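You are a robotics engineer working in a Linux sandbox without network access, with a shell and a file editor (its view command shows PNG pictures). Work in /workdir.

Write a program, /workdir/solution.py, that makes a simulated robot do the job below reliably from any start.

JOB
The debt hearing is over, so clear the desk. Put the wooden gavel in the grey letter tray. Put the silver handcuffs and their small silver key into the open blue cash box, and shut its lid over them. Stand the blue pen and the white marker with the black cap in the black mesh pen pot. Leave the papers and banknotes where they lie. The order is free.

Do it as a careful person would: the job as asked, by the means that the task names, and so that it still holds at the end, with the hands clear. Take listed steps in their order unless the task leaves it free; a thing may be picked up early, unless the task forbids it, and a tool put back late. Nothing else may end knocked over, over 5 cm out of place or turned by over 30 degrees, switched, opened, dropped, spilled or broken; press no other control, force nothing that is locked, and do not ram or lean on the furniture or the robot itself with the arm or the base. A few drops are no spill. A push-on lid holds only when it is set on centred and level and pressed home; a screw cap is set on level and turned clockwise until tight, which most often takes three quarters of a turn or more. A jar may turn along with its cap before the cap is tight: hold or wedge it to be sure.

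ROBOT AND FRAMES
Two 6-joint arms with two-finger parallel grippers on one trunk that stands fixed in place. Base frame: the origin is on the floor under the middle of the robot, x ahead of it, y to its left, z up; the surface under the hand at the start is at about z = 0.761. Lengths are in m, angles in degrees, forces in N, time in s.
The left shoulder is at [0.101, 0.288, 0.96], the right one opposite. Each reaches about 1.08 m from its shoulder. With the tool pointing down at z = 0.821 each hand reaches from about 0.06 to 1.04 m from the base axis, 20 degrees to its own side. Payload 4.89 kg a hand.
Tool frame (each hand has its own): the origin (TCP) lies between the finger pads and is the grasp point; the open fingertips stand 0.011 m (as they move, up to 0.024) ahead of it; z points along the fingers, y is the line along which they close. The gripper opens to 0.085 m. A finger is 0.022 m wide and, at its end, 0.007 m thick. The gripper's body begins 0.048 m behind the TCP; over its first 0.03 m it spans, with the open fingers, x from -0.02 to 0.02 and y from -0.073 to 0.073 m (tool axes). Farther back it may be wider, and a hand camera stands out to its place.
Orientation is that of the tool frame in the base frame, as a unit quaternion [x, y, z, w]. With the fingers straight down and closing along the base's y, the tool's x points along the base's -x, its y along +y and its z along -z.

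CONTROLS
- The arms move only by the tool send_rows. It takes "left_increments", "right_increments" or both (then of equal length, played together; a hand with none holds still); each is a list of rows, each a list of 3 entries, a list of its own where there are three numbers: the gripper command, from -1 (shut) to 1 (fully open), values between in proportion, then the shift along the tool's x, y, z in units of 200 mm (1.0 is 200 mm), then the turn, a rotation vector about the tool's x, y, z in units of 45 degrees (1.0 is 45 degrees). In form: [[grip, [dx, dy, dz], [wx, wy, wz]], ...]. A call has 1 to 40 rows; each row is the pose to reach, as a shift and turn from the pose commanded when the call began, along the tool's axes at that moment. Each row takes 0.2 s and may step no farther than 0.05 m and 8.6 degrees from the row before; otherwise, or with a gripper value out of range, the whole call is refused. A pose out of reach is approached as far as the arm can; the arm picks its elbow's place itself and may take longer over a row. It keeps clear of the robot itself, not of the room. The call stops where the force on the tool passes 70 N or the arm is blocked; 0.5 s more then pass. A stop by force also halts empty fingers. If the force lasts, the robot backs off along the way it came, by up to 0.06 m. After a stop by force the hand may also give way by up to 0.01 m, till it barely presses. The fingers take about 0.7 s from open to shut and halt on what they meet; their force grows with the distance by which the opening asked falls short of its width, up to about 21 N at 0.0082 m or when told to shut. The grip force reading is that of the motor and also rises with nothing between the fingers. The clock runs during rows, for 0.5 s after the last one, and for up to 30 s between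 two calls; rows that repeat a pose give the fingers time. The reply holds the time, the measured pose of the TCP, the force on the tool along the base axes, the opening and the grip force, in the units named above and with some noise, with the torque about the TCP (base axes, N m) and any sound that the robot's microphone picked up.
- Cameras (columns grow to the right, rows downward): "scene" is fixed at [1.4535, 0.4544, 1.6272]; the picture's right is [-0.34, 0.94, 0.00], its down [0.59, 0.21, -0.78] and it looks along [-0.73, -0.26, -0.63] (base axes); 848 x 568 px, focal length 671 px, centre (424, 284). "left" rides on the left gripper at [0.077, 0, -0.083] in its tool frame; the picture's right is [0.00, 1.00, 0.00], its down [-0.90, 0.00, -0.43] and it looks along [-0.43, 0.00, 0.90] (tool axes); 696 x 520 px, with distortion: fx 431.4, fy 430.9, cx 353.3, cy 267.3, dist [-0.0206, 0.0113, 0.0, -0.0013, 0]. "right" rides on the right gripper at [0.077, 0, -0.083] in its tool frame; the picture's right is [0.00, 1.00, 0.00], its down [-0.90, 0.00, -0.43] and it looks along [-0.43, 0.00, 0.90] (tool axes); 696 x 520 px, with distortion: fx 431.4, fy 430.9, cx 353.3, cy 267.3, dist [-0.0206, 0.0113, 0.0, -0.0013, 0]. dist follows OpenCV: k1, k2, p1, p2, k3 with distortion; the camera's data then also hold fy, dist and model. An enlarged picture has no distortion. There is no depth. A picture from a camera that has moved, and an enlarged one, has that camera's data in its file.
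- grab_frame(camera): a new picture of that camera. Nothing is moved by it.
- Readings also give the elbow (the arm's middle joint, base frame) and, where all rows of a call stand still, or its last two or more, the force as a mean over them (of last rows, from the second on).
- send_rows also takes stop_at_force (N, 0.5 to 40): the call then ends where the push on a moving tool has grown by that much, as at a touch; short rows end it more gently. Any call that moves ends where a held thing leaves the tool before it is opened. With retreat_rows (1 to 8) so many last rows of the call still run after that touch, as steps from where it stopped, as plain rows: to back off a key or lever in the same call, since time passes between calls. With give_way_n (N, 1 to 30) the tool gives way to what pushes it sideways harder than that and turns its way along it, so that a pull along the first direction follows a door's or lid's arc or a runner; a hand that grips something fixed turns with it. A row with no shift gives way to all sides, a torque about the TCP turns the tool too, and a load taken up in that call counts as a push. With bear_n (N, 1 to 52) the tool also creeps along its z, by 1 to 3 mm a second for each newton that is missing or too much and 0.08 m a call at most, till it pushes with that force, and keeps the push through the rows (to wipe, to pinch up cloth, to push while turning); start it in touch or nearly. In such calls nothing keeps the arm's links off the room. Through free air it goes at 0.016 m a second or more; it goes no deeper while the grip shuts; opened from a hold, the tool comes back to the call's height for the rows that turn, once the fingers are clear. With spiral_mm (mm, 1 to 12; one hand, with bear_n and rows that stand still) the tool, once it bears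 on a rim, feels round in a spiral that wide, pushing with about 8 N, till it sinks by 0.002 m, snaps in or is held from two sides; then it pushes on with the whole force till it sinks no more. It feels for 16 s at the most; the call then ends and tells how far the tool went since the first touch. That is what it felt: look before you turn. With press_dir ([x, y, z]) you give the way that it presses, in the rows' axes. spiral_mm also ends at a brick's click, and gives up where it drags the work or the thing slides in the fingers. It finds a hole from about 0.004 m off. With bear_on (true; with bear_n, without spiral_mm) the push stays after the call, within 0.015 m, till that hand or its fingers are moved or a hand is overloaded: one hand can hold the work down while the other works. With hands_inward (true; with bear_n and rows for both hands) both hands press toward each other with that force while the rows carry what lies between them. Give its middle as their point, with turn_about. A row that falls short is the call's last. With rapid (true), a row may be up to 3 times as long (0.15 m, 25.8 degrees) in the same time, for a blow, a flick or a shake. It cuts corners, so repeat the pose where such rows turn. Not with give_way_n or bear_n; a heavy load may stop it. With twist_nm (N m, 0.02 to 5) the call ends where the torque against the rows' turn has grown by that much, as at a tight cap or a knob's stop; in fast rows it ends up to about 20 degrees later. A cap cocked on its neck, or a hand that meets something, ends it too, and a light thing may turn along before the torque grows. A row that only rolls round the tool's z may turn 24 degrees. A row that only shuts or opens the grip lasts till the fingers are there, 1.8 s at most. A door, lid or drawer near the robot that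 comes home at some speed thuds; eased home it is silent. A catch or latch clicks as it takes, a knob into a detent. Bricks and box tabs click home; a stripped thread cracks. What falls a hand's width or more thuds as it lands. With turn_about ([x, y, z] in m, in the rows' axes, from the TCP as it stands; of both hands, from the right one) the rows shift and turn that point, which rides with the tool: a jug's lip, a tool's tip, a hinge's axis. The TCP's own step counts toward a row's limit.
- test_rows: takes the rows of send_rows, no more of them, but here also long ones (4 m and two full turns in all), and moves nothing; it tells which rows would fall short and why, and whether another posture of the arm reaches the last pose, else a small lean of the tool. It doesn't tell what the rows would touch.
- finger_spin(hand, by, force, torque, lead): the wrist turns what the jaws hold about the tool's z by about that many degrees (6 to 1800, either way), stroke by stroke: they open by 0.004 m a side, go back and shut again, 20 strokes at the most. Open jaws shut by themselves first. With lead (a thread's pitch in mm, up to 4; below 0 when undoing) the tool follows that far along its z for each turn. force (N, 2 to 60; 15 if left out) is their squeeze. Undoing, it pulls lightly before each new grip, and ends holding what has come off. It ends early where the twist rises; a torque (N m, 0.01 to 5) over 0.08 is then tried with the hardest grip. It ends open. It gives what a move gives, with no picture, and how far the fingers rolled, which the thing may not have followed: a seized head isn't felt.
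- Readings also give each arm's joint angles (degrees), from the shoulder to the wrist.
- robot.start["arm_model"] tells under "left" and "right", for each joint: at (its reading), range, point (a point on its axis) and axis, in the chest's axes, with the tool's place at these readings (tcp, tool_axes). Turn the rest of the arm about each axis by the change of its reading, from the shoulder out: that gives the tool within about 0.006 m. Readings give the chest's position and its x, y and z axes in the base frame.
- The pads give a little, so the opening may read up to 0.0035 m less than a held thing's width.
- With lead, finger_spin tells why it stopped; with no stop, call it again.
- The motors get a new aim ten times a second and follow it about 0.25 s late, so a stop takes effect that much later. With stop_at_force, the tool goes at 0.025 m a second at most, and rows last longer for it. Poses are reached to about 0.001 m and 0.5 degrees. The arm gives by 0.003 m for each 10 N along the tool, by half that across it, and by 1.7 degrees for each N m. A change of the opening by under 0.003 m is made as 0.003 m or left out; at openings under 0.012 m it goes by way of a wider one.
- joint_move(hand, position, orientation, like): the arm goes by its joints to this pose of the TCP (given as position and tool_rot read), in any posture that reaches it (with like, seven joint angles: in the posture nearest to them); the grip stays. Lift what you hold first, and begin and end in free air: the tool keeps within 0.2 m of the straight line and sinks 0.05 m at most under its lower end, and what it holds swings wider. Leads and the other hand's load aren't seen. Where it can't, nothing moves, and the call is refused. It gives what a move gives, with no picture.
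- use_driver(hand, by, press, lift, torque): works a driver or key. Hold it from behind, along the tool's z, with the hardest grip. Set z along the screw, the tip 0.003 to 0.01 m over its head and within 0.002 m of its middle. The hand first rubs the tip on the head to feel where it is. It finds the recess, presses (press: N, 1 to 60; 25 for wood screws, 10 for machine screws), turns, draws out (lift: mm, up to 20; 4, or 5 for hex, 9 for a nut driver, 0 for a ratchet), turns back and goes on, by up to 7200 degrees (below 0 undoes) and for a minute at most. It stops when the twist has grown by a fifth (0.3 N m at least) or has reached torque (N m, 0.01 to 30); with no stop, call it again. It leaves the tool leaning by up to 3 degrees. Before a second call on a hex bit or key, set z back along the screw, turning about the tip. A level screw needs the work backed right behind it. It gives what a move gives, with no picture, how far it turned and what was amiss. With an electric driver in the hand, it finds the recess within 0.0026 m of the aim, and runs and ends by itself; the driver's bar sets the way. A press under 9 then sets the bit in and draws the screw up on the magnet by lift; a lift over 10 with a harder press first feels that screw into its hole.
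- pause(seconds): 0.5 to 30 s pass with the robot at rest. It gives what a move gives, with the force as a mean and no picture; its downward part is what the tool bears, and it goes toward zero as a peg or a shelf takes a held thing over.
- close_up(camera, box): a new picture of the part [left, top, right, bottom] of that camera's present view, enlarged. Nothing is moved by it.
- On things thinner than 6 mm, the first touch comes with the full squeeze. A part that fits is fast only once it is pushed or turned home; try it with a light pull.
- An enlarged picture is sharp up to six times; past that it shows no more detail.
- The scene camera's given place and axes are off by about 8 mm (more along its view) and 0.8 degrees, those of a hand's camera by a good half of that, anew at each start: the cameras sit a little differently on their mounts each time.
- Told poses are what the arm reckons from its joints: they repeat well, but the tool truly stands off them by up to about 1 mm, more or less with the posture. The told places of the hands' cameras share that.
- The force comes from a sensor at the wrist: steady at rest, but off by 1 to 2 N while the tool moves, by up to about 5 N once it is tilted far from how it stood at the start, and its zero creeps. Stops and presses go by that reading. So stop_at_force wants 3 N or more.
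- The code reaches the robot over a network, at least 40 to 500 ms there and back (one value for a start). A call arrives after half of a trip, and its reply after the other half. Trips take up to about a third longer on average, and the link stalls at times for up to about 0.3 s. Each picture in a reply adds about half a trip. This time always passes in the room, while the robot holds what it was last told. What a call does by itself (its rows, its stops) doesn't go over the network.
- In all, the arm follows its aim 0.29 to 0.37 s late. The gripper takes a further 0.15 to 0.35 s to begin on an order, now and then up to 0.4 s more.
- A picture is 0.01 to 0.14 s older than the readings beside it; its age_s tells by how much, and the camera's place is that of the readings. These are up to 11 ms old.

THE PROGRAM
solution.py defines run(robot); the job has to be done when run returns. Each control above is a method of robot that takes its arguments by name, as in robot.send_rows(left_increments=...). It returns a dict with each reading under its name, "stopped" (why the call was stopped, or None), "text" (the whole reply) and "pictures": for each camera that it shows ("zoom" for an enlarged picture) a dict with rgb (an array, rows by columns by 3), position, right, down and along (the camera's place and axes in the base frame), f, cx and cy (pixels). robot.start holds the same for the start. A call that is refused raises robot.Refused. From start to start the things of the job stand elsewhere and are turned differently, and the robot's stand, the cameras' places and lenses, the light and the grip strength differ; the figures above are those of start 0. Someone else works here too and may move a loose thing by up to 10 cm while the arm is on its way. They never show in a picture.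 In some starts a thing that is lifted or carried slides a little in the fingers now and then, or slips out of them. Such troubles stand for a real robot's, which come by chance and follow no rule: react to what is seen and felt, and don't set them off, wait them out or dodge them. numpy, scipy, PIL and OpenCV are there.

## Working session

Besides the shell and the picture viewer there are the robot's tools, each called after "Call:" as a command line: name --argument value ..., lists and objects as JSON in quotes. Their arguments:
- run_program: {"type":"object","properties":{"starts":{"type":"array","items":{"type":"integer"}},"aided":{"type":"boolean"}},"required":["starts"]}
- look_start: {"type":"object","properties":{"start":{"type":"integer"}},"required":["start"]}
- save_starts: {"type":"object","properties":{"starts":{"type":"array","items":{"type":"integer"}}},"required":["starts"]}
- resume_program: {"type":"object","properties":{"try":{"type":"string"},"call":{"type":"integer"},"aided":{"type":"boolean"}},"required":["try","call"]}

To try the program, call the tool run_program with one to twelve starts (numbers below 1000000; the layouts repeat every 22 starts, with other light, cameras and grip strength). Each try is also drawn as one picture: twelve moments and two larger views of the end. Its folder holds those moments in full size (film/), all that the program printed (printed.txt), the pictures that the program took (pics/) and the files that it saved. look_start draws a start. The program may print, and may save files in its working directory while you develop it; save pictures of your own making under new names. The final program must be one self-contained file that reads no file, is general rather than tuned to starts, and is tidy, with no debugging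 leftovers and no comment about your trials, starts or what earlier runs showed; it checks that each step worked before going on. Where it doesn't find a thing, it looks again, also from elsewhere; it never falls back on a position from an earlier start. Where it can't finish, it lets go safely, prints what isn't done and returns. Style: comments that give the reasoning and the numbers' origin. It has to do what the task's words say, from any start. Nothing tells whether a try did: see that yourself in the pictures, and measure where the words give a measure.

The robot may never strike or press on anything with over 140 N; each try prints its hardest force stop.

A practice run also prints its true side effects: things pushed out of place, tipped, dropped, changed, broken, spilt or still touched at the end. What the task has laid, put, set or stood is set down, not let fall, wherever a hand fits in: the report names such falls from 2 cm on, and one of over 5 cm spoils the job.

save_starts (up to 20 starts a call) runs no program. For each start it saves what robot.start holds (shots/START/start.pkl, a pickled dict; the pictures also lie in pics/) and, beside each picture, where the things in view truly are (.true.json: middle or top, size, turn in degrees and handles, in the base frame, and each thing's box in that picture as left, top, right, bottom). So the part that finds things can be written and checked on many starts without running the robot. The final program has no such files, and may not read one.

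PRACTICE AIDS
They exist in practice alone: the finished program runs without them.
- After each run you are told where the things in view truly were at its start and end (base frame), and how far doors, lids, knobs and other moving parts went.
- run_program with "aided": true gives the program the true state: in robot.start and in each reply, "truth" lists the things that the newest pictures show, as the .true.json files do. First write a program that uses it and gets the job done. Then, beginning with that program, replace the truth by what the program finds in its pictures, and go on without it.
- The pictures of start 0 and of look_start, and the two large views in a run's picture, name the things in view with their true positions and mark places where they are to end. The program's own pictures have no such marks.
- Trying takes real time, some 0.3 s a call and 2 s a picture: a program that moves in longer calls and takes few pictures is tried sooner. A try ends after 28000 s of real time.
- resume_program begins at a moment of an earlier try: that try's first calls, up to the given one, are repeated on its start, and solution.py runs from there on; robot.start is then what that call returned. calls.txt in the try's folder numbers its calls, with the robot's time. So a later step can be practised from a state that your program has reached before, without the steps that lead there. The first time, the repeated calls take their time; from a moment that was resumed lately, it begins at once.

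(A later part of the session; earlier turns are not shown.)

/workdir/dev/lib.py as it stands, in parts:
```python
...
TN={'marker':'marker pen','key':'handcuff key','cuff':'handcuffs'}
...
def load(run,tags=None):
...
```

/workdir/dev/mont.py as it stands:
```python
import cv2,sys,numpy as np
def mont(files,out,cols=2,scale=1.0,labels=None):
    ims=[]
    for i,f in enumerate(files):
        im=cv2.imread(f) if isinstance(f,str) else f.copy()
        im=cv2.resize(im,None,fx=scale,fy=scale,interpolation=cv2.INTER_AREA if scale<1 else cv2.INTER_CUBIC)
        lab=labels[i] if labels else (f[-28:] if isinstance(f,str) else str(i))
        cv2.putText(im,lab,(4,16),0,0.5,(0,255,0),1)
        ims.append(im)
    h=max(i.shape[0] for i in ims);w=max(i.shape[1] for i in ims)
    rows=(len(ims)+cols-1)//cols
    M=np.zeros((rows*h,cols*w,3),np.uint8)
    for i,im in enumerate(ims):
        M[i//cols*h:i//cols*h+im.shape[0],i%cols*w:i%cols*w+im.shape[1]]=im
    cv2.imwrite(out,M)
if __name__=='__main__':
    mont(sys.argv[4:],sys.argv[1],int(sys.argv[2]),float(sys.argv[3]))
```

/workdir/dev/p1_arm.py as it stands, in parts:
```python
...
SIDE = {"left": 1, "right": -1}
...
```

```bash
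cd /workdir/dev && cat p2a_view.py p2b_find.py
```

```text
# ---------------------------------------------------------------------------
# Pictures and the calibration of the hand cameras
# ---------------------------------------------------------------------------

class Grid:
    """A raster over the desk: columns run along x, rows along y."""

    def __init__(self, low, high, step):
        self.low, self.step = np.asarray(low[:2], float), step
        columns, rows = np.ceil((np.asarray(high[:2]) - self.low) / step).astype(int) + 1
        self.shape = (int(rows), int(columns))

    def place(self, column, row):
        return self.low + self.step * np.stack([column, row], -1)


class View:
    """A picture from a hand's camera, with what is needed to measure in it."""

    def __init__(self, hand, picture, opening, mounts):
        self.hand, self.mounts, self.rgb = hand, mounts, picture["rgb"]
        axes = np.column_stack([picture[axis] for axis in ("right", "down", "along")])
        self.told = frame(axes, picture["position"])
        self.focal = np.array([picture["f"], picture.get("fy", picture["f"])])
        self.centre = np.array([picture["cx"], picture["cy"]])
        self.lens = np.array([[self.focal[0], 0, self.centre[0]],
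                              [0, self.focal[1], self.centre[1]], [0, 0, 1]])
        if "dist" in picture:
            maps = cv2.initUndistortRectifyMap(self.lens, np.asarray(picture["dist"], float), None,
                                               self.lens, self.rgb.shape[1::-1], cv2.CV_32FC1)
            self.rgb = cv2.remap(self.rgb, *maps, cv2.INTER_CUBIC, borderMode=cv2.BORDER_REPLICATE)
        self.clear = self.without_fingers(opening)

    @property
    def pose(self):
        return self.told @ self.mounts[self.hand]

    def without_fingers(self, opening):
        """1 where the picture shows the room, 0 where it shows the hand itself."""
        clear = np.ones(self.rgb.shape[:2], np.uint8)
        half, tip = opening / 2, tip_reach(opening)
        # Cross-sections of a finger from tip to knuckle: half width, inner y, outer y, z.
        cuts = [(0.011, half, half + 0.008, tip), (0.011, half, half + 0.013, tip - 0.018),
                (0.011, half, half + 0.015, tip - 0.04), (0.015, half, half + 0.02, tip - 0.043),
                (0.015, half - 0.002, half + 0.035, tip - 0.05),
                (0.015, half / 2, half / 2 + 0.052, -0.06)]
        into_camera = inverse(CAMERA @ self.mounts[self.hand])
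        for side, pair in itertools.product((-1, 1), zip(cuts, cuts[1:])):
            corners = [(x, side * y, z) for wide, inner, outer, z in pair
                       for x in (-wide, wide) for y in (inner, outer)]
            local = carry(into_camera, corners)
            pixels = local[:, :2] / local[:, 2:] * self.focal + self.centre
            cv2.fillConvexPoly(clear, cv2.convexHull(pixels.astype(np.int32)), 0)
        # Until the mount is calibrated the fingers may be 5 mm, some 20 pixels, elsewhere.
        rim = 41 if np.array_equal(self.mounts[self.hand], np.eye(4)) else 11
        return cv2.erode(clear, np.ones((rim, rim), np.uint8))

    def project(self, points):
        local = carry(inverse(self.pose), points)
        return local[..., :2] / np.maximum(local[..., 2:], 1e-3) * self.focal + self.centre

    def sample(self, image, points):
        """The image's values where the points appear; 0 outside the picture."""
        pixels = self.project(points).astype(np.float32)
        flat = pixels.reshape(-1, pixels.shape[-2], 2)
        values = cv2.remap(image, flat, None, cv2.INTER_LINEAR)
        return values.reshape(pixels.shape[:-1] + image.shape[2:])

    def pixel_size(self, point):
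        return np.linalg.norm(point - self.pose[:3, 3]) / self.focal[0]

    def flatten(self, grid, height):
        """The picture laid onto the level plane at this height, as if seen from straight
        above, and for each cell the side of a picture pixel there (inf where unseen)."""
        plane = np.array([[grid.step, 0, grid.low[0]], [0, grid.step, grid.low[1]],
                          [0, 0, height], [0, 0, 1]])
        warp = self.lens @ (inverse(self.pose) @ plane)[:3]
        drop = self.pose[2, 3] - height
        shrink = grid.step * self.focal[0] / max(drop, 0.05)
        source = self.rgb.astype(np.float32)
        if shrink > 1.3:  # else the wood's grain would alias into false edges
            source = cv2.GaussianBlur(source, (0, 0), 0.35 * shrink)
        size, mode = grid.shape[::-1], cv2.INTER_LINEAR | cv2.WARP_INVERSE_MAP
        rgb = cv2.warpPerspective(source, warp, size, flags=mode, borderMode=cv2.BORDER_REPLICATE)
        seen = cv2.warpPerspective(self.clear, warp, size, flags=mode)
        rows, columns = np.ogrid[:grid.shape[0], :grid.shape[1]]
        depth = (warp[2, 0] * columns + warp[2, 1] * rows + warp[2, 2]).astype(np.float32)
        seen = (cv2.erode(seen, np.ones((3, 3), np.uint8)) > 0) & (depth > 0.03) & (depth < 2 * drop)
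        return rgb, np.where(seen, depth / np.float32(self.focal[0]), np.float32(np.inf))


def blur(image, sigma):
    return cv2.GaussianBlur(image, (0, 0), sigma)


def tie_points(views, desk):
    """Patches of the desk's grain and print that two views have in common: the views'
    numbers, where each puts the patch, and a 2 x 2 weight (along the grain a patch
    is placed far less surely than across it)."""
    grid = Grid(DESK_LOW, DESK_HIGH, 0.00125)
    half, reach = 18, 20  # cells; 25 mm covers the cameras' told errors and the desk's height
    textures, usable = [], []
    for view in views:
        rgb, size = view.flatten(grid, desk)
        light = np.log(rgb.mean(2) + 20)
        textures.append(np.clip(blur(light, 0.8) - blur(light, 3), -0.06, 0.06))
        seen = ((size < 0.002) & (blur(rgb.mean(2), 5) > 15)).astype(np.uint8)
        usable.append(cv2.erode(seen, np.ones((2 * half + 9,) * 2, np.uint8)))
    ties, edge = [], half + reach
    for first, second in itertools.combinations(range(len(views)), 2):
        both = (usable[first] & usable[second])[edge:-edge:32, edge:-edge:32]
        for row, column in np.argwhere(both) * 32 + edge:
            patch = textures[first][row - half:row + half + 1, column - half:column + half + 1]
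            area = textures[second][row - edge:row + edge + 1, column - edge:column + edge + 1]
            match = cv2.matchTemplate(area, patch, cv2.TM_CCOEFF_NORMED)
            _, best, _, (u, v) = cv2.minMaxLoc(match[1:-1, 1:-1])
            top = match[v:v + 3, u:u + 3]
            twist = (top[0, 2] + top[2, 0] - top[0, 0] - top[2, 2]) / 4
            sharpness = np.array([[2 * best - top[1, 0] - top[1, 2], twist],
                                  [twist, 2 * best - top[0, 1] - top[2, 1]]])
            if best < 0.6 or np.linalg.eigvalsh(sharpness)[0] < 0.003:
                continue
            slope = np.array([top[1, 2] - top[1, 0], top[2, 1] - top[0, 1]]) / 2
            offset = np.array([u, v]) + 1 - reach + np.linalg.solve(sharpness, slope)
            place = grid.place(column, row)
            ties.append((first, second, place, place + offset * grid.step,
                         np.linalg.cholesky(sharpness).T))
    return ties


def calibrate(views, mounts, desk):
    """Find how each camera really sits on its hand, and the desk's height, by making all
    views agree on where the desk's patches lie. Sets `mounts` and gives the height."""
    ties = tie_points(views, desk)
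    if len(ties) < 60:
        raise Setback("too little of the desk was seen to calibrate the cameras")
    first, second, here, there, weights = map(np.array, zip(*ties))
    told = np.array([view.told for view in views])
    hand_of = np.array([list(SIDE).index(view.hand) for view in views])
    rays = [np.array([carry(inverse(views[i].pose), [*place, desk]) for i, place in zip(which, places)])
            for which, places in ((first, here), (second, there))]

    def unpack(values):
        # The unknowns are in units of their told spread: 4 mm, 0.5 degrees, 2 cm.
        return ([frame(cv2.Rodrigues(np.radians(0.5 * part[3:]))[0], 0.004 * part[:3])
                 for part in (values[:6], values[6:12])], desk + 0.02 * values[12])

    def misfits(values):
        corrections, height = unpack(values)
        poses = told @ np.array(corrections)[hand_of]
        spots = []
        for which, ray in zip((first, second), rays):
            way, eye = np.einsum("nij,nj->ni", poses[which, :3, :3], ray), poses[which, :3, 3]
            spots.append((eye + way * (height - eye[:, 2:]) / way[:, 2:])[:, :2])
        return np.einsum("nij,nj->ni", weights, spots[0] - spots[1]) * 1000

    # Patches on things that stand above the desk do not fit; they are weighed out step by step.
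    values, trust = np.zeros(13), np.ones((len(ties), 1))
    for scale in (4, 2, 1, 0.5, 0.25, 0.15, 0.1, 0.1):
        trust = 1 / (1 + (misfits(values) ** 2).sum(1, keepdims=True) / scale ** 2) / scale
        values = optimize.least_squares(lambda v: np.r_[(misfits(v) * trust).ravel(), v], values).x
    corrections, height = unpack(values)
    mounts.update(zip(SIDE, corrections))
    return height


# ---------------------------------------------------------------------------
# Finding things
#
# Shadows here are pitch black and steel looks dark or bright with the angle, so
# no single picture can be trusted. Each thing is a set of marks at known heights
# ("an edge runs here", "this spot is blue"). The views are laid onto the plane of
# each height and averaged; only what truly is at that height lines up.
# ---------------------------------------------------------------------------

def ramp(values, zero, one):
    return np.clip((values - zero) / (one - zero), 0, 1)


def warmth(rgb):
    """Red against blue: wood 0.25 to 0.55, paper and glare 0.15, steel 0, blue paint below -0.2."""
    return (rgb[..., 0] - rgb[..., 2]) / (rgb[..., 0] + rgb[..., 2] + 16)


def edge_cue(rgb):
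    """Edges as complex numbers: strength up to 1 and twice the angle across the edge, so that
    dark on bright equals bright on dark. Half strength is 5 % a cell, above the wood's grain."""
    light = blur(np.log(rgb + 25), 0.6)
    along_x, along_y = (cv2.Sobel(light, cv2.CV_32F, *order, scale=1 / 8) for order in ((1, 0), (0, 1)))
    mean = np.full((1, 3), 1 / 3)
    xx, yy, xy = (blur(cv2.transform(product, mean), 0.6)
                  for product in (along_x ** 2, along_y ** 2, along_x * along_y))
    return (xx - yy + 2j * xy) / (xx + yy + 0.05 ** 2)


CUES = {
    "edge": edge_cue,
    "blue": lambda rgb: ramp(warmth(rgb), -0.06, -0.2),
    "wood": lambda rgb: ramp(warmth(rgb), 0.1, 0.24),
    "grey": lambda rgb: ramp(np.abs(warmth(rgb)), 0.2, 0.1) * ramp(rgb[..., 1], 8, 25),
    "white": lambda rgb: ramp(np.abs(warmth(rgb)), 0.22, 0.12) * ramp(rgb[..., 2], 35, 90),
    "dark": lambda rgb: ramp(rgb[..., 1], 75, 30),
    "brass": lambda rgb: (ramp((rgb[..., 1] - rgb[..., 2]) / (rgb[..., 0] + 16), 0.36, 0.48)
                          * ramp(rgb[..., 0] - rgb[..., 1], 3, 12)),
}


def trace(corners, spacing):
    """Evenly spaced points on a line through the corners, and the line's direction at each."""
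    corners = np.asarray(corners, float) @ (1, 1j)
    marks = np.r_[0, np.cumsum(np.abs(np.diff(corners)))]
    count = max(1, round(marks[-1] / spacing))
    places = (np.arange(count) + 0.5) / count * marks[-1]
    return np.interp(places, marks, corners), np.angle(np.diff(corners))[np.searchsorted(marks, places) - 1]


def arc(x, y, radius, start=0, end=360):
    angles = np.radians(np.linspace(start, end, 73))
    return np.c_[x + radius * np.cos(angles), y + radius * np.sin(angles)]


def oblong(x, y):
    return [(-x, y), (-x, -y), (x, -y), (x, y), (-x, y)]


def mirrored(line):
    return [line, np.multiply(line, (1, -1))]


class Shape:
    """How a thing looks from above. A part is (cue, height, weight, lines); the positive
    weights add up to 1, the score of a perfect match. `step` is the cell of the first search
    and `least` the score from which a match counts."""

    def __init__(self, step, least, parts):
        self.step, self.least, self.marks = step, least, []
        for cue, height, weight, lines in parts:
            points, angles = map(np.concatenate, zip(*(trace(line, 3 * step) for line in lines)))
            weights = np.full(len(points), weight / len(points), complex)
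            self.marks.append((cue, height, points, weights * (-np.exp(2j * angles) if cue == "edge" else 1)))
        self.radius = max(np.abs(points).max() for _, _, points, _ in self.marks)

    def turned(self, yaw):
        spin = np.exp(1j * np.radians(yaw))
        for cue, height, points, weights in self.marks:
            yield cue, height, points * spin, np.conj(weights * spin ** 2 if cue == "edge" else weights)

    def evidence(self, views, grid, level):
        """The views' mean for each cue and height, and under "seen" where any view reached.
        Near views count for more, and black shadow for next to nothing."""
        maps = {}
        for height in {mark[1] for mark in self.marks}:
            cues = {cue for cue, at, _, _ in self.marks if at == height}
            total, sums = np.zeros(grid.shape, np.float32), dict.fromkeys(cues, 0)
            for view in views:
                rgb, size = view.flatten(grid, level + height)
                if np.isfinite(size).any():
                    lit = cv2.dilate(cv2.max(rgb[..., 0], rgb[..., 2]), np.ones((9, 9), np.uint8))
                    weight = (0.001 / size) ** 2 * (0.02 + ramp(lit, 10, 50))
                    total += weight
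                    for cue in cues:
                        sums[cue] = sums[cue] + weight * CUES[cue](rgb)
            maps.update({(cue, height): sums[cue] / (total + 0.02) for cue in cues})
            maps["seen", height] = total / (total + 0.02)
        return maps

    def candidates(self, views, level, low, high, count):
        """The best few rough places (x, y, yaw), from trying every cell and turn."""
        pad = int(self.radius / self.step) + 2
        grid = Grid(np.subtract(low, pad * self.step), np.add(high, pad * self.step), self.step)
        planes = {key: (np.float32(image.real), np.float32(image.imag))
                  for key, image in self.evidence(views, grid, level).items()}
        rows, columns = np.subtract(grid.shape, 2 * pad)
        yaws = np.linspace(0, 360, 2 * int(1.1 * self.radius / self.step), endpoint=False)
        best, best_yaw = np.full((rows, columns), -1, np.float32), np.zeros((rows, columns))
        for yaw in yaws:
            score = np.zeros((rows, columns), np.float32)
            for cue, height, points, weights in self.turned(yaw):
                for point, weight in zip(np.round(points / self.step) + pad * (1 + 1j), weights):
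                    u, v = int(point.real), int(point.imag)
                    for plane, factor in zip(planes[cue, height], (weight.real, -weight.imag)):
                        if factor:
                            cv2.scaleAdd(plane[v:v + rows, u:u + columns], factor, score, score)
            best_yaw[score > best] = yaw
            best = np.maximum(best, score)
        places = []
        for _ in range(count):
            _, top, _, (u, v) = cv2.minMaxLoc(best)
            if top > 0.05:
                places.append((*grid.place(u + pad, v + pad), best_yaw[v, u]))
            cv2.circle(best, (u, v), pad // 3, -1, cv2.FILLED)
        return places

    def refine(self, views, level, place):
        """Polish a rough place on cells half the size."""
        span = self.radius + 8 * self.step
        grid = Grid(np.subtract(place[:2], span), np.add(place[:2], span), 0.55 * self.step)
        maps = self.evidence(views, grid, level)

        def tally(x, y, yaw, seen=False):
            total = 0.0
            for cue, height, points, weights in self.turned(yaw):
                cells = (points + complex(x - grid.low[0], y - grid.low[1])) / grid.step
                if seen:
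                    cue, weights = "seen", np.abs(weights) if cue == "edge" else np.maximum(weights.real, 0)
                total += (ndimage.map_coordinates(maps[cue, height], [cells.imag, cells.real], order=1)
                          @ weights).real
            return total

        scale = np.array([1, 1, np.degrees(1 / self.radius)]) * self.step
        fit = optimize.minimize(lambda v: -tally(*(place + v * scale)), np.zeros(3), method="Nelder-Mead",
                                options={"initial_simplex": np.vstack([-np.ones(3) / 2, np.eye(3)]),
                                         "xatol": 0.05, "fatol": 1e-3})
        x, y, yaw = place + fit.x * scale
        # What is hidden is not held against a match, as long as most of it is in sight.
        return Match(shift(x, y, level) @ turn(Z, yaw), -fit.fun / max(tally(x, y, yaw, seen=True), 0.7))

    def find(self, views, level, near=None, within=0.14, count=3):
        """Matches, best first, on the whole desk or round a point."""
        low, high = (DESK_LOW, DESK_HIGH) if near is None else (near[:2] - within, near[:2] + within)
        matches = sorted((self.refine(views, level, np.array(place))
                          for place in self.candidates(views, level, low, high, count)),
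                         key=lambda match: -match.score)
        return [match for i, match in enumerate(matches) if match.score >= self.least
                and all(apart(match.pose, better.pose)[0] > self.radius / 4 for better in matches[:i])]


Match = collections.namedtuple("Match", "pose score")

# All sizes were measured in calibrated, flattened pictures. A thing's frame lies on
# the desk under its middle, with x along its length.
BOX_HALF, BOX_RIM, BOX_FLOOR, BOX_TOP = (0.125, 0.084), 0.053, 0.007, 0.082
HINGE, LID_REACH, LID_THICKNESS, LID_OPEN = shift(0, 0.086, 0.054), 0.173, 0.028, 105.0
TRAY_HALF, TRAY_RIM, TRAY_FLOOR = (0.165, 0.1175), 0.065, 0.004
POT_RADIUS, POT_RIM, POT_FLOOR = 0.04, 0.098, 0.007
GAVEL_HEAD = -0.119  # x of the head's middle; the handle ends at 0.141
KEY_RING = 0.012  # x of the middle of the key's ring

SHAPES = {
    "cash box": Shape(0.005, 0, [
        ("edge", BOX_RIM, 0.35, [oblong(*BOX_HALF)]),
        ("blue", BOX_RIM, 0.3, [oblong(0.118, 0.077)]),
        ("blue", BOX_RIM, -0.2, [oblong(0.137, 0.096)[:4]]),
        # The open lid leans back behind the +y side.
        ("blue", 0.14, 0.1, [[(-0.115, 0.12), (0.115, 0.12)]]),
        ("blue", 0.216, 0.15, [[(-0.115, 0.142), (0.115, 0.142)]]),
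        ("edge", 0.216, 0.1, [[(-0.115, 0.13), (0.115, 0.13)]])]),
    "letter tray": Shape(0.005, 0, [
        ("edge", TRAY_RIM, 0.5, mirrored([(-0.164, 0.09), (-0.164, 0.117), (0.164, 0.117), (0.164, 0)])),
        ("edge", 0.02, 0.1, [[(-0.163, -0.08), (-0.163, 0.08)]]),  # the low front
        ("grey", 0.02, 0.4, [oblong(0.145, 0.095), oblong(0.08, 0.04)]),
        ("grey", 0.02, -0.3, [oblong(0.2, 0.15)])]),
    "pen pot": Shape(0.0025, 0, [
        ("edge", POT_RIM - 0.001, 0.55, [arc(0, 0, 0.0392)]),
        ("edge", 0.004, 0.3, [arc(0, 0, 0.039)]),
        ("grey", 0.004, 0.15, [arc(0, 0, 0.027)])]),
    "pen": Shape(0.002, 0, [
        ("edge", 0.005, 0.4, mirrored([(-0.06, 0.005), (0.055, 0.005), (0.068, 0.002)])),
        ("blue", 0.005, 0.6, [[(-0.061, 0), (0.023, 0)]]),
        ("blue", 0.005, -0.3, [[(0.024, 0), (0.054, 0)], [(-0.074, 0), (-0.062, 0)]]),
        ("blue", 0.005, -0.5, mirrored([(-0.06, 0.011), (0.02, 0.011)])),
        ("wood", 0.005, -0.2, [[(0.025, 0), (0.06, 0)]])]),
    "marker": Shape(0.0025, 0, [
        ("edge", 0.009, 0.35, [oblong(0.067, 0.009)]),
        ("white", 0.009, 0.45, [[(-0.056, 0), (0.015, 0)]]),
        ("dark", 0.009, 0.2, [[(0.025, 0), (0.066, 0)]]),
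        ("wood", 0.009, -0.2, [[(0.025, 0), (0.066, 0)], [(-0.066, 0), (-0.058, 0)]]),
        ("white", 0.009, -0.25, mirrored([(-0.056, 0.016), (0.015, 0.016)]))]),
    "key": Shape(0.001, 0, [
        ("edge", 0.002, 0.65, [arc(KEY_RING, 0, 0.007, -160, 160)]),
        ("edge", 0.002, 0.35, [[(-0.02, 0), (0.004, 0)]]),
        ("edge", 0.002, -0.25, mirrored([(-0.013, 0.007), (-0.001, 0.007)]))]),
    # One of the two cuffs, about the middle of its ring, with the lock toward +x.
    "cuff": Shape(0.002, 0, [
        ("edge", 0.006, 0.45, [arc(0, 0, 0.031, 45, 315)]),
        ("edge", 0.006, 0.35, [arc(0, 0, 0.022)]),
        ("edge", 0.006, 0.2, mirrored([(0.028, 0.018), (0.05, 0.014), (0.05, 0.004)]))]),
    # Head upright, the handle sloping down from its middle.
    "gavel": Shape(0.003, 0, [
        ("edge", 0.066, 0.15, [arc(GAVEL_HEAD + 0.003, 0, 0.02)]),
        ("brass", 0.033, 0.1, [arc(GAVEL_HEAD, 0, 0.021)]),
        ("edge", 0.033, 0.15, mirrored([(-0.095, 0.005), (-0.04, 0.005)])),
        ("edge", 0.024, 0.2, mirrored([(-0.04, 0.005), (0.04, 0.008)])),
        ("edge", 0.015, 0.15, mirrored([(0.04, 0.008), (0.125, 0.011)])),
        ("dark", 0.033, 0.05, [[(-0.095, 0), (-0.04, 0)]]),
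        ("dark", 0.024, 0.1, [[(-0.04, 0), (0.04, 0)]]),
        ("dark", 0.015, 0.1, [[(0.04, 0), (0.138, 0)]]),
        ("dark", 0.024, -0.15, mirrored([(-0.07, 0.015), (0.04, 0.017)]))]),
}

BARE_DESK = Shape(0.004, 0, [("edge", 0, -1, [oblong(0.04, 0.04)]), ("wood", 0, 1, [oblong(0.04, 0.04)])])
```

```bash
cd /workdir/dev && for f in x_spy.py x_aided.py x6.py lib.py show.py tr.sh t_dry.py; do echo "#### $f"; cat $f; done; ls ../runs
```

```text
#### x_spy.py


import pickle,time,traceback
TN={'marker':'marker pen','key':'handcuff key'}
def true_pose(T,n,desk):
    t=T[TN.get(n,n)] if n!='letter tray' or n in T else dict(T['tray'],centre=T['tray']['top'])
    P=shift(*t['centre'][:2],desk)@turn(Z,t['yaw']+(90 if 'tray' in n else 0))
    return P@shift(.072,-.039)@turn(Z,-8) if n=='handcuffs' else P
class Spy:
    """wraps the robot: logs every call and picture"""
    def __init__(s,r):
        s.r=r; s.start=r.start; s.Refused=r.Refused; s.truth={}; s.n=0; s.f=open('log.pkl','wb'); s.t=open('trace.txt','w'); s.tag='start'; s.last=r.start; s.keep(r.start)
    def say(s,*a): print(s.n,s.tag,*a,file=s.t,flush=True)
    def keep(s,rep):
        now={t['name']:t for t in rep.get('truth') or []}
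        for k,t in now.items():
            o=s.truth.get(k)
            if o and 'centre' in t and np.linalg.norm(np.subtract(o['centre'],t['centre']))>.004: s.say('  truth',k,t['centre'],t.get('yaw'),t.get('tilt'),t.get('now',''))
        s.truth.update(now)
        for cam,p in (rep.get('pictures') or {}).items():
            q=dict(p); q['rgb']=cv2.imencode('.png',p['rgb'])[1]
            pickle.dump(dict(n=s.n,tag=s.tag,hand=cam,pic=q,read={k:v for k,v in s.last.items() if k not in('pictures','truth')},truth=dict(s.truth),now=now),s.f); s.f.flush()
    def __getattr__(s,name):
        def call(**k):
            rep=getattr(s.r,name)(**k); s.n+=1
            if 'left_position' in rep: s.last=rep
            if name=='send_rows':
                h='left' if 'left_increments' in k else 'right'
                s.say(h[0],'t%.0f'%rep['time_s'],np.round(rep[h+'_position'],4).tolist(),'w',rep[h+'_gripper_width'],'F',rep[h+'_ft_force'],k.get('stop_at_force',''),rep['stopped'] or '',rep.get('heard') or '')
            if name=='test_rows' and 'fall short' in rep['text']: s.say('TEST',rep['text'][:300].replace('\n',' '))
            s.keep(rep); return rep
        return call
class Aided(Job):
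    def true(s,n): s.note(n,true_pose(s.robot.truth,n,s.room.desk))
    def sight(s,n):
        V=[]
        for i in range(2): V.append(s.look(s.places[n][:3,3],{'key':.2,'pen':.22,'marker':.22,'handcuffs':.24,'gavel':.3,'pen pot':.32}.get(n,.4),V,(n,)))
        s.true(n); return V
    def confirm(s,n,views):
        s.snap(); old=s.places[n]; s.true(n)
        if n in THINGS and (apart(old,s.places[n])[0]>.012 or apart(old,s.places[n])[1]>10): raise Setback('moved')
    def landed(s,n,t,dz): s.robot.say('LANDED',n,t,round(dz,4)); s.snap()
#### x_aided.py
def run(robot):
    r=Spy(robot); j=Aided(r)
    r.tag='survey'; j.overview=[View(h,r.start['pictures'][h],.085,j.mounts) for h in SIDE]+j.survey()
    j.room.desk=calibrate(j.overview,j.mounts,j.room.desk); pickle.dump((j.mounts,j.room.desk),open('cal.pkl','wb'))
    for n in ('cash box','letter tray','pen pot',*THINGS): j.true(n)
    for n in ('key','handcuffs','lid','gavel','marker','pen'):
        for attempt in range(3):
            try:
                if n=='lid':
                    r.tag='lid'; j.shut_lid(); r.tag='check lid'; V=[]
                    for i in range(2): V.append(j.look(j.places['cash box'][:3,3],.4,V,('lid','cash box')))
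                    break
                r.tag='take '+n; g=j.take(n); j.snap(); r.say('force',j.arms.force(j.hand),r.last[j.hand+'_wrist_torque']); r.tag='put '+n
                if not j.put(n,g): continue
                r.tag='check '+n; j.sight(THINGS[n].home)
                if n=='marker':
                    t=r.truth['marker pen']; P=j.places['pen pot']; d=np.subtract(t['centre'],P[:3,3]); a=t['yaw'] if np.cos(np.radians(heading(d)-t['yaw']))>0 else t['yaw']+180
                    j.room.blocks['marker']=[(shift(*t['centre'])@turn(Z,a)@turn(Y,-58),np.array([.067,.008,.008]))]
                break
            except Setback as e:
                print(r.n,r.tag,str(e)[:90]); r.say('SETBACK',e)
                try:
                    j.snap(); r.grab_frame(camera='scene')
                    if j.load is None or j.arms.opening(j.hand)<.001: j.arms.grip(j.hand,.03)
                    else: return
                    j.load=None; j.rise(.08)
                    if n!='lid': j.true(n)
                except Setback as e: print(e)
#### x6.py
def run(robot):
    r=Spy(robot); j=Aided(r); j.room.desk=r.truth['cash box']['foot_top_z'][0]; a=j.arms
    for n in ('cash box','letter tray','pen pot',*THINGS): j.true(n)
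    j.sight=lambda n:None
    for n in ('key','marker','pen','gavel','handcuffs'):
      try:
        r.tag=n; g=j.take(n); h=j.hand; T0=j.tool; out=[]
        if n=='handcuffs': j.rise(.09)
        T=j.tool; inw=unit((shoulder(h)-T[:3,3])*(1,1,0))
        for i in range(9):
            r.close_up(camera=h,box=[193,220,513,460]); j.snap(); t=r.truth[TN.get(n,n)]
            out.append('%.4f%s'%(a.opening(h),'' if n=='handcuffs' else (carry(inverse(j.tool),t['centre'])[::2]*1000).round().astype(int)))
            j.move([shift(*(inw*.02+Z*.04))@T],[T],speed=.14)
        j.feel([shift(z=-HOVER+.001)@T0])
      except Setback as e: out.append(str(e)[20:80])
      print(n,round(lean_of(j.tool)),*out); out=[]; a.grip(j.hand,.035); j.load=None; j.rise(.06)
#### lib.py
import sys,glob,pickle,time,os
sys.path.insert(0,'/workdir/dev')
from mont import mont
for f in ('p1_arm','p2a_view','p2b_find','p3_job'):
    exec(compile(open(f'/workdir/dev/{f}.py').read(),f'/workdir/dev/{f}.py','exec'))
TN={'marker':'marker pen','key':'handcuff key','cuff':'handcuffs'}
def true_pose(T,n,desk):
    t=T[TN.get(n,n)] if n!='letter tray' or n in T else dict(T['tray'],centre=T['tray']['top'])
    P=shift(*t['centre'][:2],desk)@turn(Z,t['yaw']+(90 if 'tray' in n else 0))
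    return P@shift(.072,-.039)@turn(Z,-8) if n=='handcuffs' else P
def load(run,tags=None):
    if not run.startswith('/'): run=sorted(glob.glob('/workdir/runs/'+run))[-1]
    L=[]; f=open(run+'/log.pkl','rb')
    m,z=pickle.load(open(run+'/cal.pkl','rb')) if os.path.exists(run+'/cal.pkl') else ({h:np.eye(4) for h in SIDE},.761)
    while True:
        try: l=pickle.load(f)
        except EOFError: break
        if tags and not any(l['tag'].startswith(t) for t in tags): continue
        l['pic']['rgb']=cv2.imdecode(l['pic']['rgb'],1)
        if l['hand'] in SIDE:
            h=l['hand']; l['view']=View(h,l['pic'],min(l['read'][h+'_gripper_width'],.085),m)
            l['tool']=frame(Rotation.from_quat(l['read'][h+'_tool_rot']).as_matrix(),l['read'][h+'_position'])
        L.append(l)
    return L,z
#### show.py
from lib import *
# show.py RUNGLOB "filter expr on l" cols scale [crop l,t,r,b]
L,z=load(sys.argv[1]); L=[l for i,l in enumerate(L) if eval(sys.argv[2],dict(l,i=i,N=len(L)))]
c=eval(sys.argv[5]) if len(sys.argv)>5 else (0,0,9999,9999)
mont([l['pic']['rgb'][c[1]:c[3],c[0]:c[2],::-1].copy() for l in L],'/workdir/dev/m1.png',int(sys.argv[3]),float(sys.argv[4]),['%d %s %s'%(l['n'],l['hand'][0],l['tag']) for l in L])
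#### tr.sh
#!/bin/bash
# tr.sh RUN from to
awk -v a=$2 -v b=$3 '$1>=a && $1<=b' /workdir/runs/$1/trace.txt | grep -v "truth \(chain\|left\|right\|banknote\)" | sed -e 's/stopped in row \([0-9]*\) ([a-z]* hand): /STOP\1 /; s/the force on the tool changed.*tool got/touch/; s/; the commanded pose is now the measured one//; s/, / /g' | cut -c1-140
#### t_dry.py
"""kinematic dry run of the whole job on every layout, with things displaced at random"""
from lib import *
from table import truth
import traceback
class Fake:
    def __init__(s,st): s.start=st; s.r={k:v for k,v in st.items() if k!='pictures'}; s.rows=0
    def send_rows(s,**k):
        h='left' if 'left_increments' in k else 'right'; R=k[h+'_increments']; s.rows+=len(R)+4
        P=[np.eye(4)]+[frame(Rotation.from_rotvec(np.array(w)*45,degrees=True).as_matrix(),np.array(d)*.2) for g,d,w in R]
        for a,b in zip(P,P[1:]): assert apart(a,b)[0]<.05 and apart(a,b)[1]<8.6,apart(a,b)
        T=frame(Rotation.from_quat(s.r[h+'_tool_rot']).as_matrix(),s.r[h+'_position'])@P[-1]
        s.r={**s.r,h+'_position':T[:3,3],h+'_tool_rot':Rotation.from_matrix(T[:3,:3]).as_quat(),h+'_gripper_width':(R[-1][0]+1)/2*.085,'stopped':None}; return s.r
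    def test_rows(s,**k): return {'text':''}
    def pause(s,**k): return s.r
class V: pass
class Dry(Job):
    def snap(s): v=V(); v.pose=s.tool@CAMERA; return v
    def feel(s,path,force=4,speed=.024):
        s.move(path if speed>.02 else [shift(z=.01)@path[-1]]); return speed<.02
    def check_held(s,*a): pass
    def sight(s,n):
        W=[]
        for i in range(2): W.append(s.look(s.places[n][:3,3],{'key':.2,'pen':.22,'marker':.22,'handcuffs':.24,'gavel':.3,'pen pot':.32}.get(n,.4),W,(n,)))
    def confirm(s,*a): pass
    def landed(s,*a): pass
    def untidiness(s,p): return (p[...,0]>.74)*1.
if __name__=='__main__':
  amp=float(sys.argv[1]); rng=np.random.default_rng(int(sys.argv[2]))
  for s in map(int,sys.argv[3:] or range(22)):
    j=Dry(Fake(pickle.load(open(f'/workdir/shots/{s}/start.pkl','rb')))); T=truth(s); out=[]; t=time.time()
    if s+22<40: T={**truth(s+22),**T}
    j.survey()
    for n in ('cash box','letter tray','pen pot',*THINGS):
        while True:
            P=shift(*(unit(rng.normal(size=2))*amp*(1 if n in THINGS else .4)))@true_pose(T,n,.761)@turn(Z,rng.uniform(-1,1)*amp*250)
            if n not in THINGS or not amp or (j.room.gap(moved_balls(P[None],THINGS[n].load))[0]>.02 and P[0,3]>.23): break
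        j.note(n,P)
    for n in ('key','handcuffs','lid','gavel','marker','pen'):
        try:
            if n=='lid': j.shut_lid(); out.append(j.hand[0]); continue
            for i in range(2):
                ok=j.put(n,j.take(n)); out.append(j.hand[0]+('' if ok else '>'))
                if ok: break
            j.sight(THINGS[n].home)
        except Setback as e:
            out.append('[%s %s: %s]'%(n,'/'.join(f.name for f in traceback.extract_tb(e.__traceback__)[1:]),str(e)[:22])); j.load=None; j.rise(.1)
    if '[' in ''.join(out) or '>' in ''.join(out): print(s,' '.join(out),j.robot.rows//5,round(time.time()-t))
003_start1
004_start21
005_start21
006_start10
006_start13
006_start14
006_start15
006_start17
006_start19
006_start20
006_start22
006_start3
006_start5
006_start8
006_start9
007_start4
008_start4
009_start12
009_start4
010_start10
010_start12
011_start1
011_start16
011_start2
012_start110
012_start111
012_start112
012_start115
012_start118
012_start123
012_start128
012_start130
013_start115
013_start128
```

```bash
cd /workdir/dev && ./tr.sh 013_start115 0 40; echo; cat ../runs/013_start115/printed.txt; echo ------; ./tr.sh 013_start128 0 30; cat ../runs/013_start128/printed.txt; ls ../runs/013_start128; python show.py 013_start115 "tag=='key'" 4 0.6
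```

```text
2 key r t5 [0.2198 -0.7799 1.1997] w 0.0853 F [-0.1 0.7 0.1]   
3 key l t7 [0.558 0.2933 1.1974] w 0.0201 F [0.2 -0.2 -0.1]   
5 key l t10 [0.358 0.0442 0.8417] w 0.0201 F [-0.7 0.8 -1.0]   
7 key l t11 [0.357 0.0445 0.8321] w 0.0201 F [-0.4 0.4 -0.5]   
8 key l t13 [0.3577 0.0438 0.8033] w 0.0201 F [-0.6 0.0 -0.5] 4.0  
9 key l t15 [0.3578 0.0439 0.7957] w 0.0201 F [-0.6 0.4 0.2] 4.0 STOP7 touch 
10 key l t16 [0.3578 0.044 0.7957] w 0.0201 F [-0.6 0.3 -0.2]   
11 key l t18 [0.3579 0.044 0.7958] w 0.0037 F [-0.7 0.2 -0.3]   
12 key l t20 [0.3581 0.0446 0.8407] w 0.0037 F [-0.7 0.1 -1.2]   
12 key   truth handcuff key [0.357 0.055 0.816] 102.0 1 
15 key l t22 [0.3579 0.0443 0.8414] w 0.0 F [-0.9 0.6 -0.6]  STOP8 the held thing left the tool 
15 key   truth handcuff key [0.334 0.082 0.772] 99.0 2 
16 key l t24 [0.3581 0.0443 0.8412] w 0.0347 F [-0.9 1.1 -0.7]   
17 key l t26 [0.3582 0.0445 0.9015] w 0.0347 F [-0.9 0.0 -0.9]   
18 marker l t28 [0.3582 0.0445 0.9013] w 0.0319 F [-1.0 0.1 -0.8]   
20 marker l t32 [0.7073 -0.2038 0.8415] w 0.0319 F [1.3 -1.5 0.2]   
22 marker l t33 [0.7084 -0.2036 0.832] w 0.0319 F [1.3 -1.6 0.3]   
23 marker l t35 [0.7074 -0.2039 0.803] w 0.0319 F [1.2 -1.6 0.1] 4.0  
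24 marker l t37 [0.7076 -0.2038 0.7947] w 0.0319 F [1.8 -2.0 0.9] 4.0 STOP9 touch 
25 marker l t38 [0.7073 -0.204 0.7955] w 0.0319 F [1.3 -1.5 0.3]   
26 marker l t39 [0.7074 -0.2041 0.7956] w 0.0201 F [1.6 -1.5 0.0]   
27 marker l t40 [0.7074 -0.2041 0.7956] w 0.0167 F [1.5 -1.2 -0.1]   
28 marker l t42 [0.7074 -0.2041 0.7956] w 0.0167 F [1.7 -1.2 -0.1]   
29 marker l t44 [0.7073 -0.2039 0.8404] w 0.0167 F [1.3 -1.6 -0.6]   
29 marker   truth marker pen [0.748 -0.22 0.824] -21.0 0 
32 marker l t46 [0.7071 -0.2039 0.8405] w 0.0167 F [1.1 -1.5 -0.1]   
35 marker l t49 [0.7082 -0.2038 0.8405] w 0.0167 F [1.6 -1.3 0.3]   
38 marker l t51 [0.707 -0.2037 0.8402] w 0.0167 F [1.7 -1.7 -0.2]   

key 24 0.0037[ 0 27]  stopped in row 8 (left hand): the held thing left the tool;
marker 28 0.0167[-31  35] 0.0167[-31  35] 0.0167[-31  36] 0.0167[-31  36] 0.0167[-32  35] 0.0167[-31  35] 0.0167[-31  35] 0.0167[-31  35] 0.0167[-30  37]
pen 28 0.0093[32 41]  stopped in row 8 (right hand): the held thing left the tool
gavel 30 0.0136[-72   9] 0.0136[-71   8] 0.0136[-72   9] 0.0136[-72   9] 0.0136[-72   8] 0.0136[-72   9] 0.0136[-72   9] 0.0136[-72   9] 0.0136[-72   9]
handcuffs 25 0.0025 0.0025 0.0025 0.0025 0.0025 0.0025 0.0025 0.0025 0.0025
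------
2 key r t4 [0.2198 -0.7797 1.2] w 0.085 F [0.1 -0.1 -0.1]   
3 key l t6 [0.4626 0.1029 1.1955] w 0.0199 F [0.1 -0.1 0.0]   
5 key l t11 [0.4965 -0.2391 0.8346] w 0.0199 F [0.4 0.1 0.2]   
7 key l t12 [0.4966 -0.2399 0.8245] w 0.0199 F [0.0 0.2 0.0]   
8 key l t14 [0.4966 -0.2396 0.7965] w 0.0199 F [-0.1 0.0 0.2] 4.0  
9 key l t16 [0.4967 -0.2398 0.79] w 0.0199 F [-0.2 -0.2 1.0] 4.0 STOP7 touch 
10 key l t17 [0.4967 -0.2398 0.7901] w 0.0199 F [-0.1 0.0 0.5]   
11 key l t18 [0.4967 -0.2398 0.7901] w 0.0035 F [-0.2 0.0 0.5]   
12 key l t20 [0.4968 -0.2399 0.8353] w 0.0035 F [0.0 0.0 -0.7]   
12 key   truth handcuff key [0.487 -0.242 0.81] -167.0 2 
15 key l t23 [0.497 -0.2401 0.8349] w 0.0035 F [-0.1 0.3 0.1]   
18 key l t26 [0.4968 -0.2399 0.8351] w 0.0035 F [-0.3 0.3 0.0]   
21 key l t28 [0.4967 -0.2398 0.8362] w 0.0 F [0.2 -0.2 0.1]  STOP8 the held thing left the tool 
21 key   truth handcuff key [0.453 -0.229 0.765] 159.0 2 
22 key l t30 [0.4966 -0.2398 0.8361] w 0.0347 F [0.2 0.1 0.3]   
23 key l t32 [0.4964 -0.2396 0.8959] w 0.0347 F [-0.1 -0.2 -0.3]   
25 marker l t40 [0.2211 0.7802 1.1993] w 0.0347 F [-0.2 0.2 -0.2]   
26 marker r t41 [0.2198 -0.78 1.1996] w 0.032 F [0.2 -0.1 -0.4]   
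28 marker r t47 [0.819 -0.3123 0.8357] w 0.032 F [-1.8 -1.5 -0.8]   
30 marker r t48 [0.819 -0.3124 0.8252] w 0.032 F [-1.6 -1.6 -0.1]   
key 24 0.0035[-1 27] 0.0035[-2 26] 0.0035[-1 26]  stopped in row 8 (left hand): the held thing left the tool;
marker 28 0.0199[-30  36] 0.0199[-29  38] 0.0199[-29  38] 0.0199[-28  37]  stopped in row 4 (right hand): the held thing left the tool
pen 28 
gavel 28 0.0137[-68 -11] 0.0137[-68 -11] 0.0137[-68 -11] 0.0137[-68 -11] 0.0137[-69 -10] 0.0137[-68 -10] 0.0137[-69 -10] 0.0137[-68 -10] 0.0137[-68 -10]
handcuffs 0 0.0086 0.0082 0.0082 0.0082 0.0082 0.0082 0.0082 0.0082 0.0082
calls.txt
film
film.png
log.pkl
pics
printed.txt
solution.py
trace.txt
```

View /workdir/dev/m1.png

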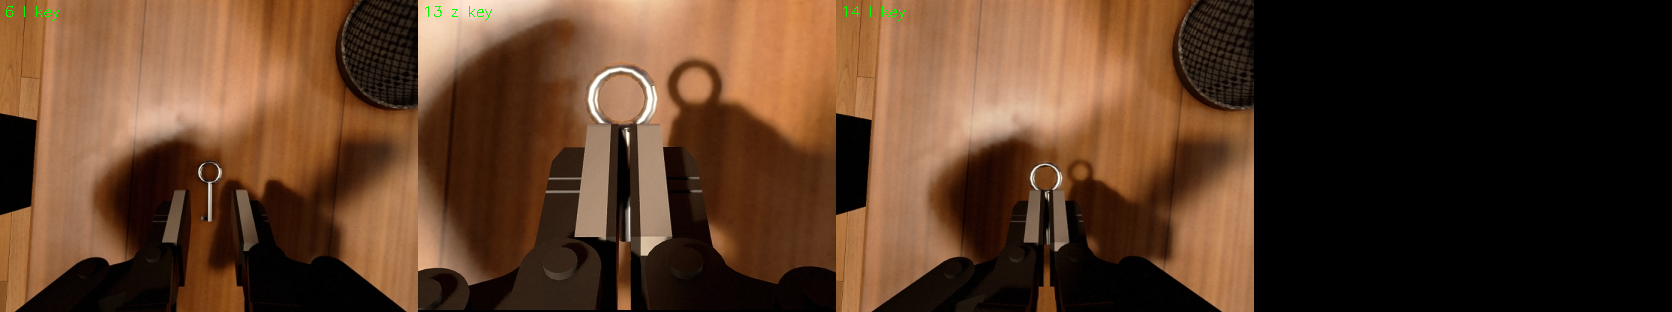

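```bash
cd /workdir/dev && cat > /tmp/a.py <<'E'
import sys; sys.path.insert(0,'/workdir/dev')
from lib import *
for run in ('013_start115','013_start128'):
    L,z=load(run)
    for tag in ('key','marker','pen','gavel'):
        print(run,tag,[(l['truth'][TN.get(tag,tag)].get('tilt'),l['truth'][TN.get(tag,tag)].get('yaw'),l['truth'][TN.get(tag,tag)].get('foot_top_z')) for l in L if l['tag']==tag and l['hand'] in SIDE])
L,z=load('013_start128')
Z_=[l for l in L if l['hand']=='zoom' and l['tag'] in('key','marker')]
mont([l['pic']['rgb'][0:420,150:550,::-1].copy() for l in Z_],'/workdir/dev/m1.png',4,1.0,['%d'%l['n'] for l in Z_])
E
python /tmp/a.py; for r in ../runs/011* ../runs/012*; do echo $r; grep -n "left the tool\|force \[" $r/trace.txt | sed -e 's/stopped in row//; s/: the held thing.*//' | cut -d: -f2- | cut -c1-120; done
```

```text
013_start115 key [(2, 100.0, [0.769, 0.774]), (1, 102.0, [0.814, 0.819])]
013_start115 marker [(0, -22.0, [0.77, 0.788]), (0, -21.0, [0.815, 0.833]), (0, -21.0, [0.815, 0.833]), (0, -22.0, [0.814, 0.833]), (0, -22.0, [0.814, 0.833]), (0, -22.0, [0.815, 0.833]), (0, -22.0, [0.815, 0.833]), (0, -22.0, [0.814, 0.832]), (0, -22.0, [0.815, 0.833]), (3, -22.0, [0.809, 0.834])]
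013_start115 pen [(0, -23.0, [0.77, 0.78]), (1, -24.0, [0.815, 0.825])]
013_start115 gavel [(6, -108.0, [0.745, 0.843]), (6, -108.0, [0.789, 0.888]), (6, -108.0, [0.79, 0.887]), (6, -108.0, [0.789, 0.888]), (6, -108.0, [0.788, 0.888]), (6, -108.0, [0.788, 0.887]), (6, -108.0, [0.789, 0.888]), (6, -108.0, [0.788, 0.888]), (6, -108.0, [0.789, 0.888]), (6, -108.0, [0.788, 0.888])]
013_start128 key [(2, -167.0, [0.763, 0.768]), (2, -167.0, [0.808, 0.813]), (2, -167.0, [0.807, 0.813]), (2, -167.0, [0.808, 0.813])]
013_start128 marker [(0, 164.0, [0.763, 0.781]), (0, 164.0, [0.809, 0.827]), (3, 164.0, [0.803, 0.828]), (3, 164.0, [0.805, 0.829]), (3, 164.0, [0.804, 0.828])]
013_start128 pen [(54, -177.0, [0.759, 0.775])]
013_start128 gavel [(6, -115.0, [0.738, 0.837]), (6, -115.0, [0.782, 0.881]), (6, -115.0, [0.782, 0.881]), (6, -115.0, [0.782, 0.882]), (6, -115.0, [0.781, 0.882]), (6, -115.0, [0.781, 0.882]), (7, -115.0, [0.781, 0.882]), (7, -115.0, [0.78, 0.882]), (7, -115.0, [0.78, 0.882]), (7, -115.0, [0.78, 0.882])]
../runs/011_start1
56 take key force [-1.04 -0.9  -0.45] [0.08, -0.15, 0.07]
91 take handcuffs force [-0.04  0.05 -1.8 ] [0.04, -0.04, -0.02]
../runs/011_start16
56 take key force [ 0.51 -0.55 -0.59] [0.02, 0.09, -0.05]
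58 put key l t91 [0.406, 0.1813, 0.925] w 0.0 F [0.3, 0.1, -0.8]   19 (left hand)
58 put key SETBACK the arm was stopped:  19 (left hand)
82 take key force [ 0.05  0.04 -1.23] [-0.02, 0.05, 0.02]
134 take handcuffs r t217 [0.7801, -0.1882, 0.7942] w 0.0 F [1.0, 0.5, 1.2]   2 (right hand)
199 take gavel force [-0.17 -1.06 -1.99] [0.15, -0.03, 0.02]
236 take marker force [-0.87 -1.07 -0.63] [0.14, -0.11, 0.05]
238 put marker r t385 [0.3895, -0.1803, 1.0032] w 0.0 F [0.9, 0.0, 0.1]   30 (right hand)
238 put marker SETBACK the arm was stopped:  30 (right hand)
278 take marker force [ 0.23 -0.06 -1.  ] [-0.01, 0.07, -0.04]
314 take pen r t517 [0.7684, -0.4804, 0.8373] w 0.0 F [0.4, 0.3, -1.0]   5 (right hand)
314 take pen SETBACK the arm was stopped:  5 (right hand)
337 take pen force [ 0.9   0.61 -1.35] [-0.16, 0.15, 0.01]
339 put pen r t558 [0.4926, -0.275, 0.9956] w 0.0 F [0.3, -1.1, -1.6]   24 (right hand)
339 put pen SETBACK the arm was stopped:  24 (right hand)
363 take pen force [-0.26 -0.54 -0.32] [0.06, -0.04, 0.01]
../runs/011_start2
56 take key force [ 0.63 -0.93 -0.27] [0.19, 0.0, -0.03]
150 take gavel force [-0.64  0.58 -0.79] [-0.02, -0.02, -0.08]
../runs/012_start110
56 take key force [-0.04  0.32 -0.57] [-0.01, 0.0, -0.01]
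91 take handcuffs force [-0.21 -0.52 -1.03] [0.1, -0.06, -0.02]
97 put handcuffs l t138 [0.4134, 0.393, 0.9054] w 0.0 F [-1.1, -0.2, 0.3] 6  19 (left hand)
97 put handcuffs SETBACK the arm was stopped:  19 (left hand)
168 take gavel force [-0.34 -0.77 -1.15] [0.1, -0.04, -0.02]
207 take marker force [-0.42  1.44 -1.3 ] [-0.21, -0.05, 0.07]
213 put marker r t318 [0.6383, -0.0177, 0.9412] w 0.0 F [-1.4, -1.0, 2.1] 3  12 (right hand)
213 put marker SETBACK the arm was stopped:  12 (right hand)
273 take pen force [-0.57  0.34 -1.23] [-0.08, -0.05, 0.03]
../runs/012_start111
56 take key force [ 0.12  0.49 -1.11] [-0.13, -0.05, -0.02]
91 take handcuffs force [ 0.33 -0.19 -1.42] [0.0, 0.05, -0.01]
93 put handcuffs l t162 [0.8271, 0.0288, 1.0005] w 0.0 F [0.1, -0.1, -0.6]   8 (left hand)
93 put handcuffs SETBACK the arm was stopped:  8 (left hand)
197 take gavel force [ 0.32  1.23 -1.74] [-0.19, 0.02, -0.12]
222 take gavel force [-0.48  0.03 -1.85] [-0.04, -0.14, -0.01]
260 take marker force [-0.32 -0.42 -0.68] [0.03, -0.04, -0.04]
295 take pen force [ 0.78 -0.25 -1.81] [0.26, 0.15, 0.07]
../runs/012_start112
56 take key force [-1.36  0.32 -1.4 ] [0.03, -0.13, -0.06]
58 put key l t90 [0.5407, 0.1678, 0.9143] w 0.0 F [-1.5, -0.4, -0.4]   16 (left hand)
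58 put key SETBACK the arm was stopped:  16 (left hand)
81 take key force [-0.78  0.09 -0.33] [-0.04, -0.08, 0.04]
83 put key l t123 [0.5751, 0.2959, 0.8954] w 0.0 F [-1.2, 0.2, 0.0]   12 (left hand)
83 put key SETBACK the arm was stopped:  12 (left hand)
125 take handcuffs force [ 0.33 -0.55 -1.31] [0.1, 0.03, -0.02]
201 take gavel force [ 0.84 -0.73 -1.08] [0.1, 0.1, 0.04]
../runs/012_start115
56 take key force [-0.67  0.43 -1.12] [-0.05, -0.1, -0.03]
91 take handcuffs force [ 0.83  0.14 -1.95] [-0.01, 0.11, -0.07]
153 take gavel force [ 1.24 -1.5  -2.04] [0.19, 0.15, 0.12]
190 take marker force [ 1.47 -1.38 -0.7 ] [0.11, 0.2, 0.04]
192 put marker l t291 [0.5507, 0.0979, 1.0078] w 0.0 F [-0.1, 0.6, -0.6]   24 (left hand)
192 put marker SETBACK the arm was stopped:  24 (left hand)
217 take marker force [ 1.15 -1.29 -0.55] [0.13, 0.14, 0.09]
254 take pen force [-1.46  0.25 -1.07] [-0.02, -0.13, -0.05]
256 put pen r t388 [0.5317, 0.1802, 1.0156] w 0.0 F [3.0, 0.0, 1.0]   33 (right hand)
256 put pen SETBACK the arm was stopped:  33 (right hand)
280 take pen force [ 0.12  1.17 -0.68] [-0.12, 0.07, -0.01]
282 put pen l t427 [0.6623, 0.1618, 0.909] w 0.0 F [-0.4, 1.3, -0.8]   10 (left hand)
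282 put pen SETBACK the arm was stopped:  10 (left hand)
305 take pen force [-0.08  0.99 -1.04] [-0.1, 0.08, 0.0]
../runs/012_start118
54 take key force [ 0.84  0.13 -0.87] [-0.01, 0.06, -0.07]
88 take handcuffs r t129 [0.8395, -0.1687, 0.8267] w 0.0 F [0.7, -0.2, -0.3]   5 (right hand)
88 take handcuffs SETBACK the arm was stopped:  5 (right hand)
180 take gavel force [ 0.92 -1.73 -2.04] [0.26, 0.12, 0.1]
../runs/012_start123
56 take key force [-0.8  -0.29 -1.15] [0.1, -0.14, -0.05]
89 take handcuffs l t124 [0.8844, 0.0769, 0.8308] w 0.0 F [-0.8, 0.6, 0.0]   5 (left hand)
89 take handcuffs SETBACK the arm was stopped:  5 (left hand)
112 take handcuffs force [-0.89  1.39 -1.49] [-0.21, -0.12, 0.07]
172 take gavel force [-0.75  1.06 -3.22] [-0.11, -0.29, -0.14]
209 take marker force [-0.52  1.29 -0.54] [-0.16, -0.11, -0.11]
246 take pen force [ 0.23 -0.28 -0.57] [0.02, 0.06, -0.04]
../runs/012_start128
56 take key force [ 0.11 -0.18 -0.74] [-0.02, 0.06, -0.01]
59 put key l t90 [0.4224, 0.2436, 0.8731] w 0.0 F [0.4, 0.3, 0.0]   6 (left hand)
59 put key SETBACK the arm was stopped:  6 (left hand)
82 take key force [ 0.3  -0.28 -0.54] [0.01, 0.07, 0.0]
117 take handcuffs force [ 0.31 -0.18 -1.14] [0.02, -0.01, 0.02]
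119 put handcuffs l t171 [0.7546, -0.0055, 1.0138] w 0.0004 F [-0.2, -0.1, -0.2]   14 (left hand)
119 put handcuffs SETBACK the arm was stopped:  14 (left hand)
../runs/012_start130
54 take key force [ 0.21 -0.53 -0.21] [0.09, -0.05, 0.0]
181 take marker force [ 0.43 -0.54 -1.75] [0.02, 0.09, -0.12]
229 take pen force [-0.33 -0.4  -0.41] [0.09, -0.02, 0.03]
```

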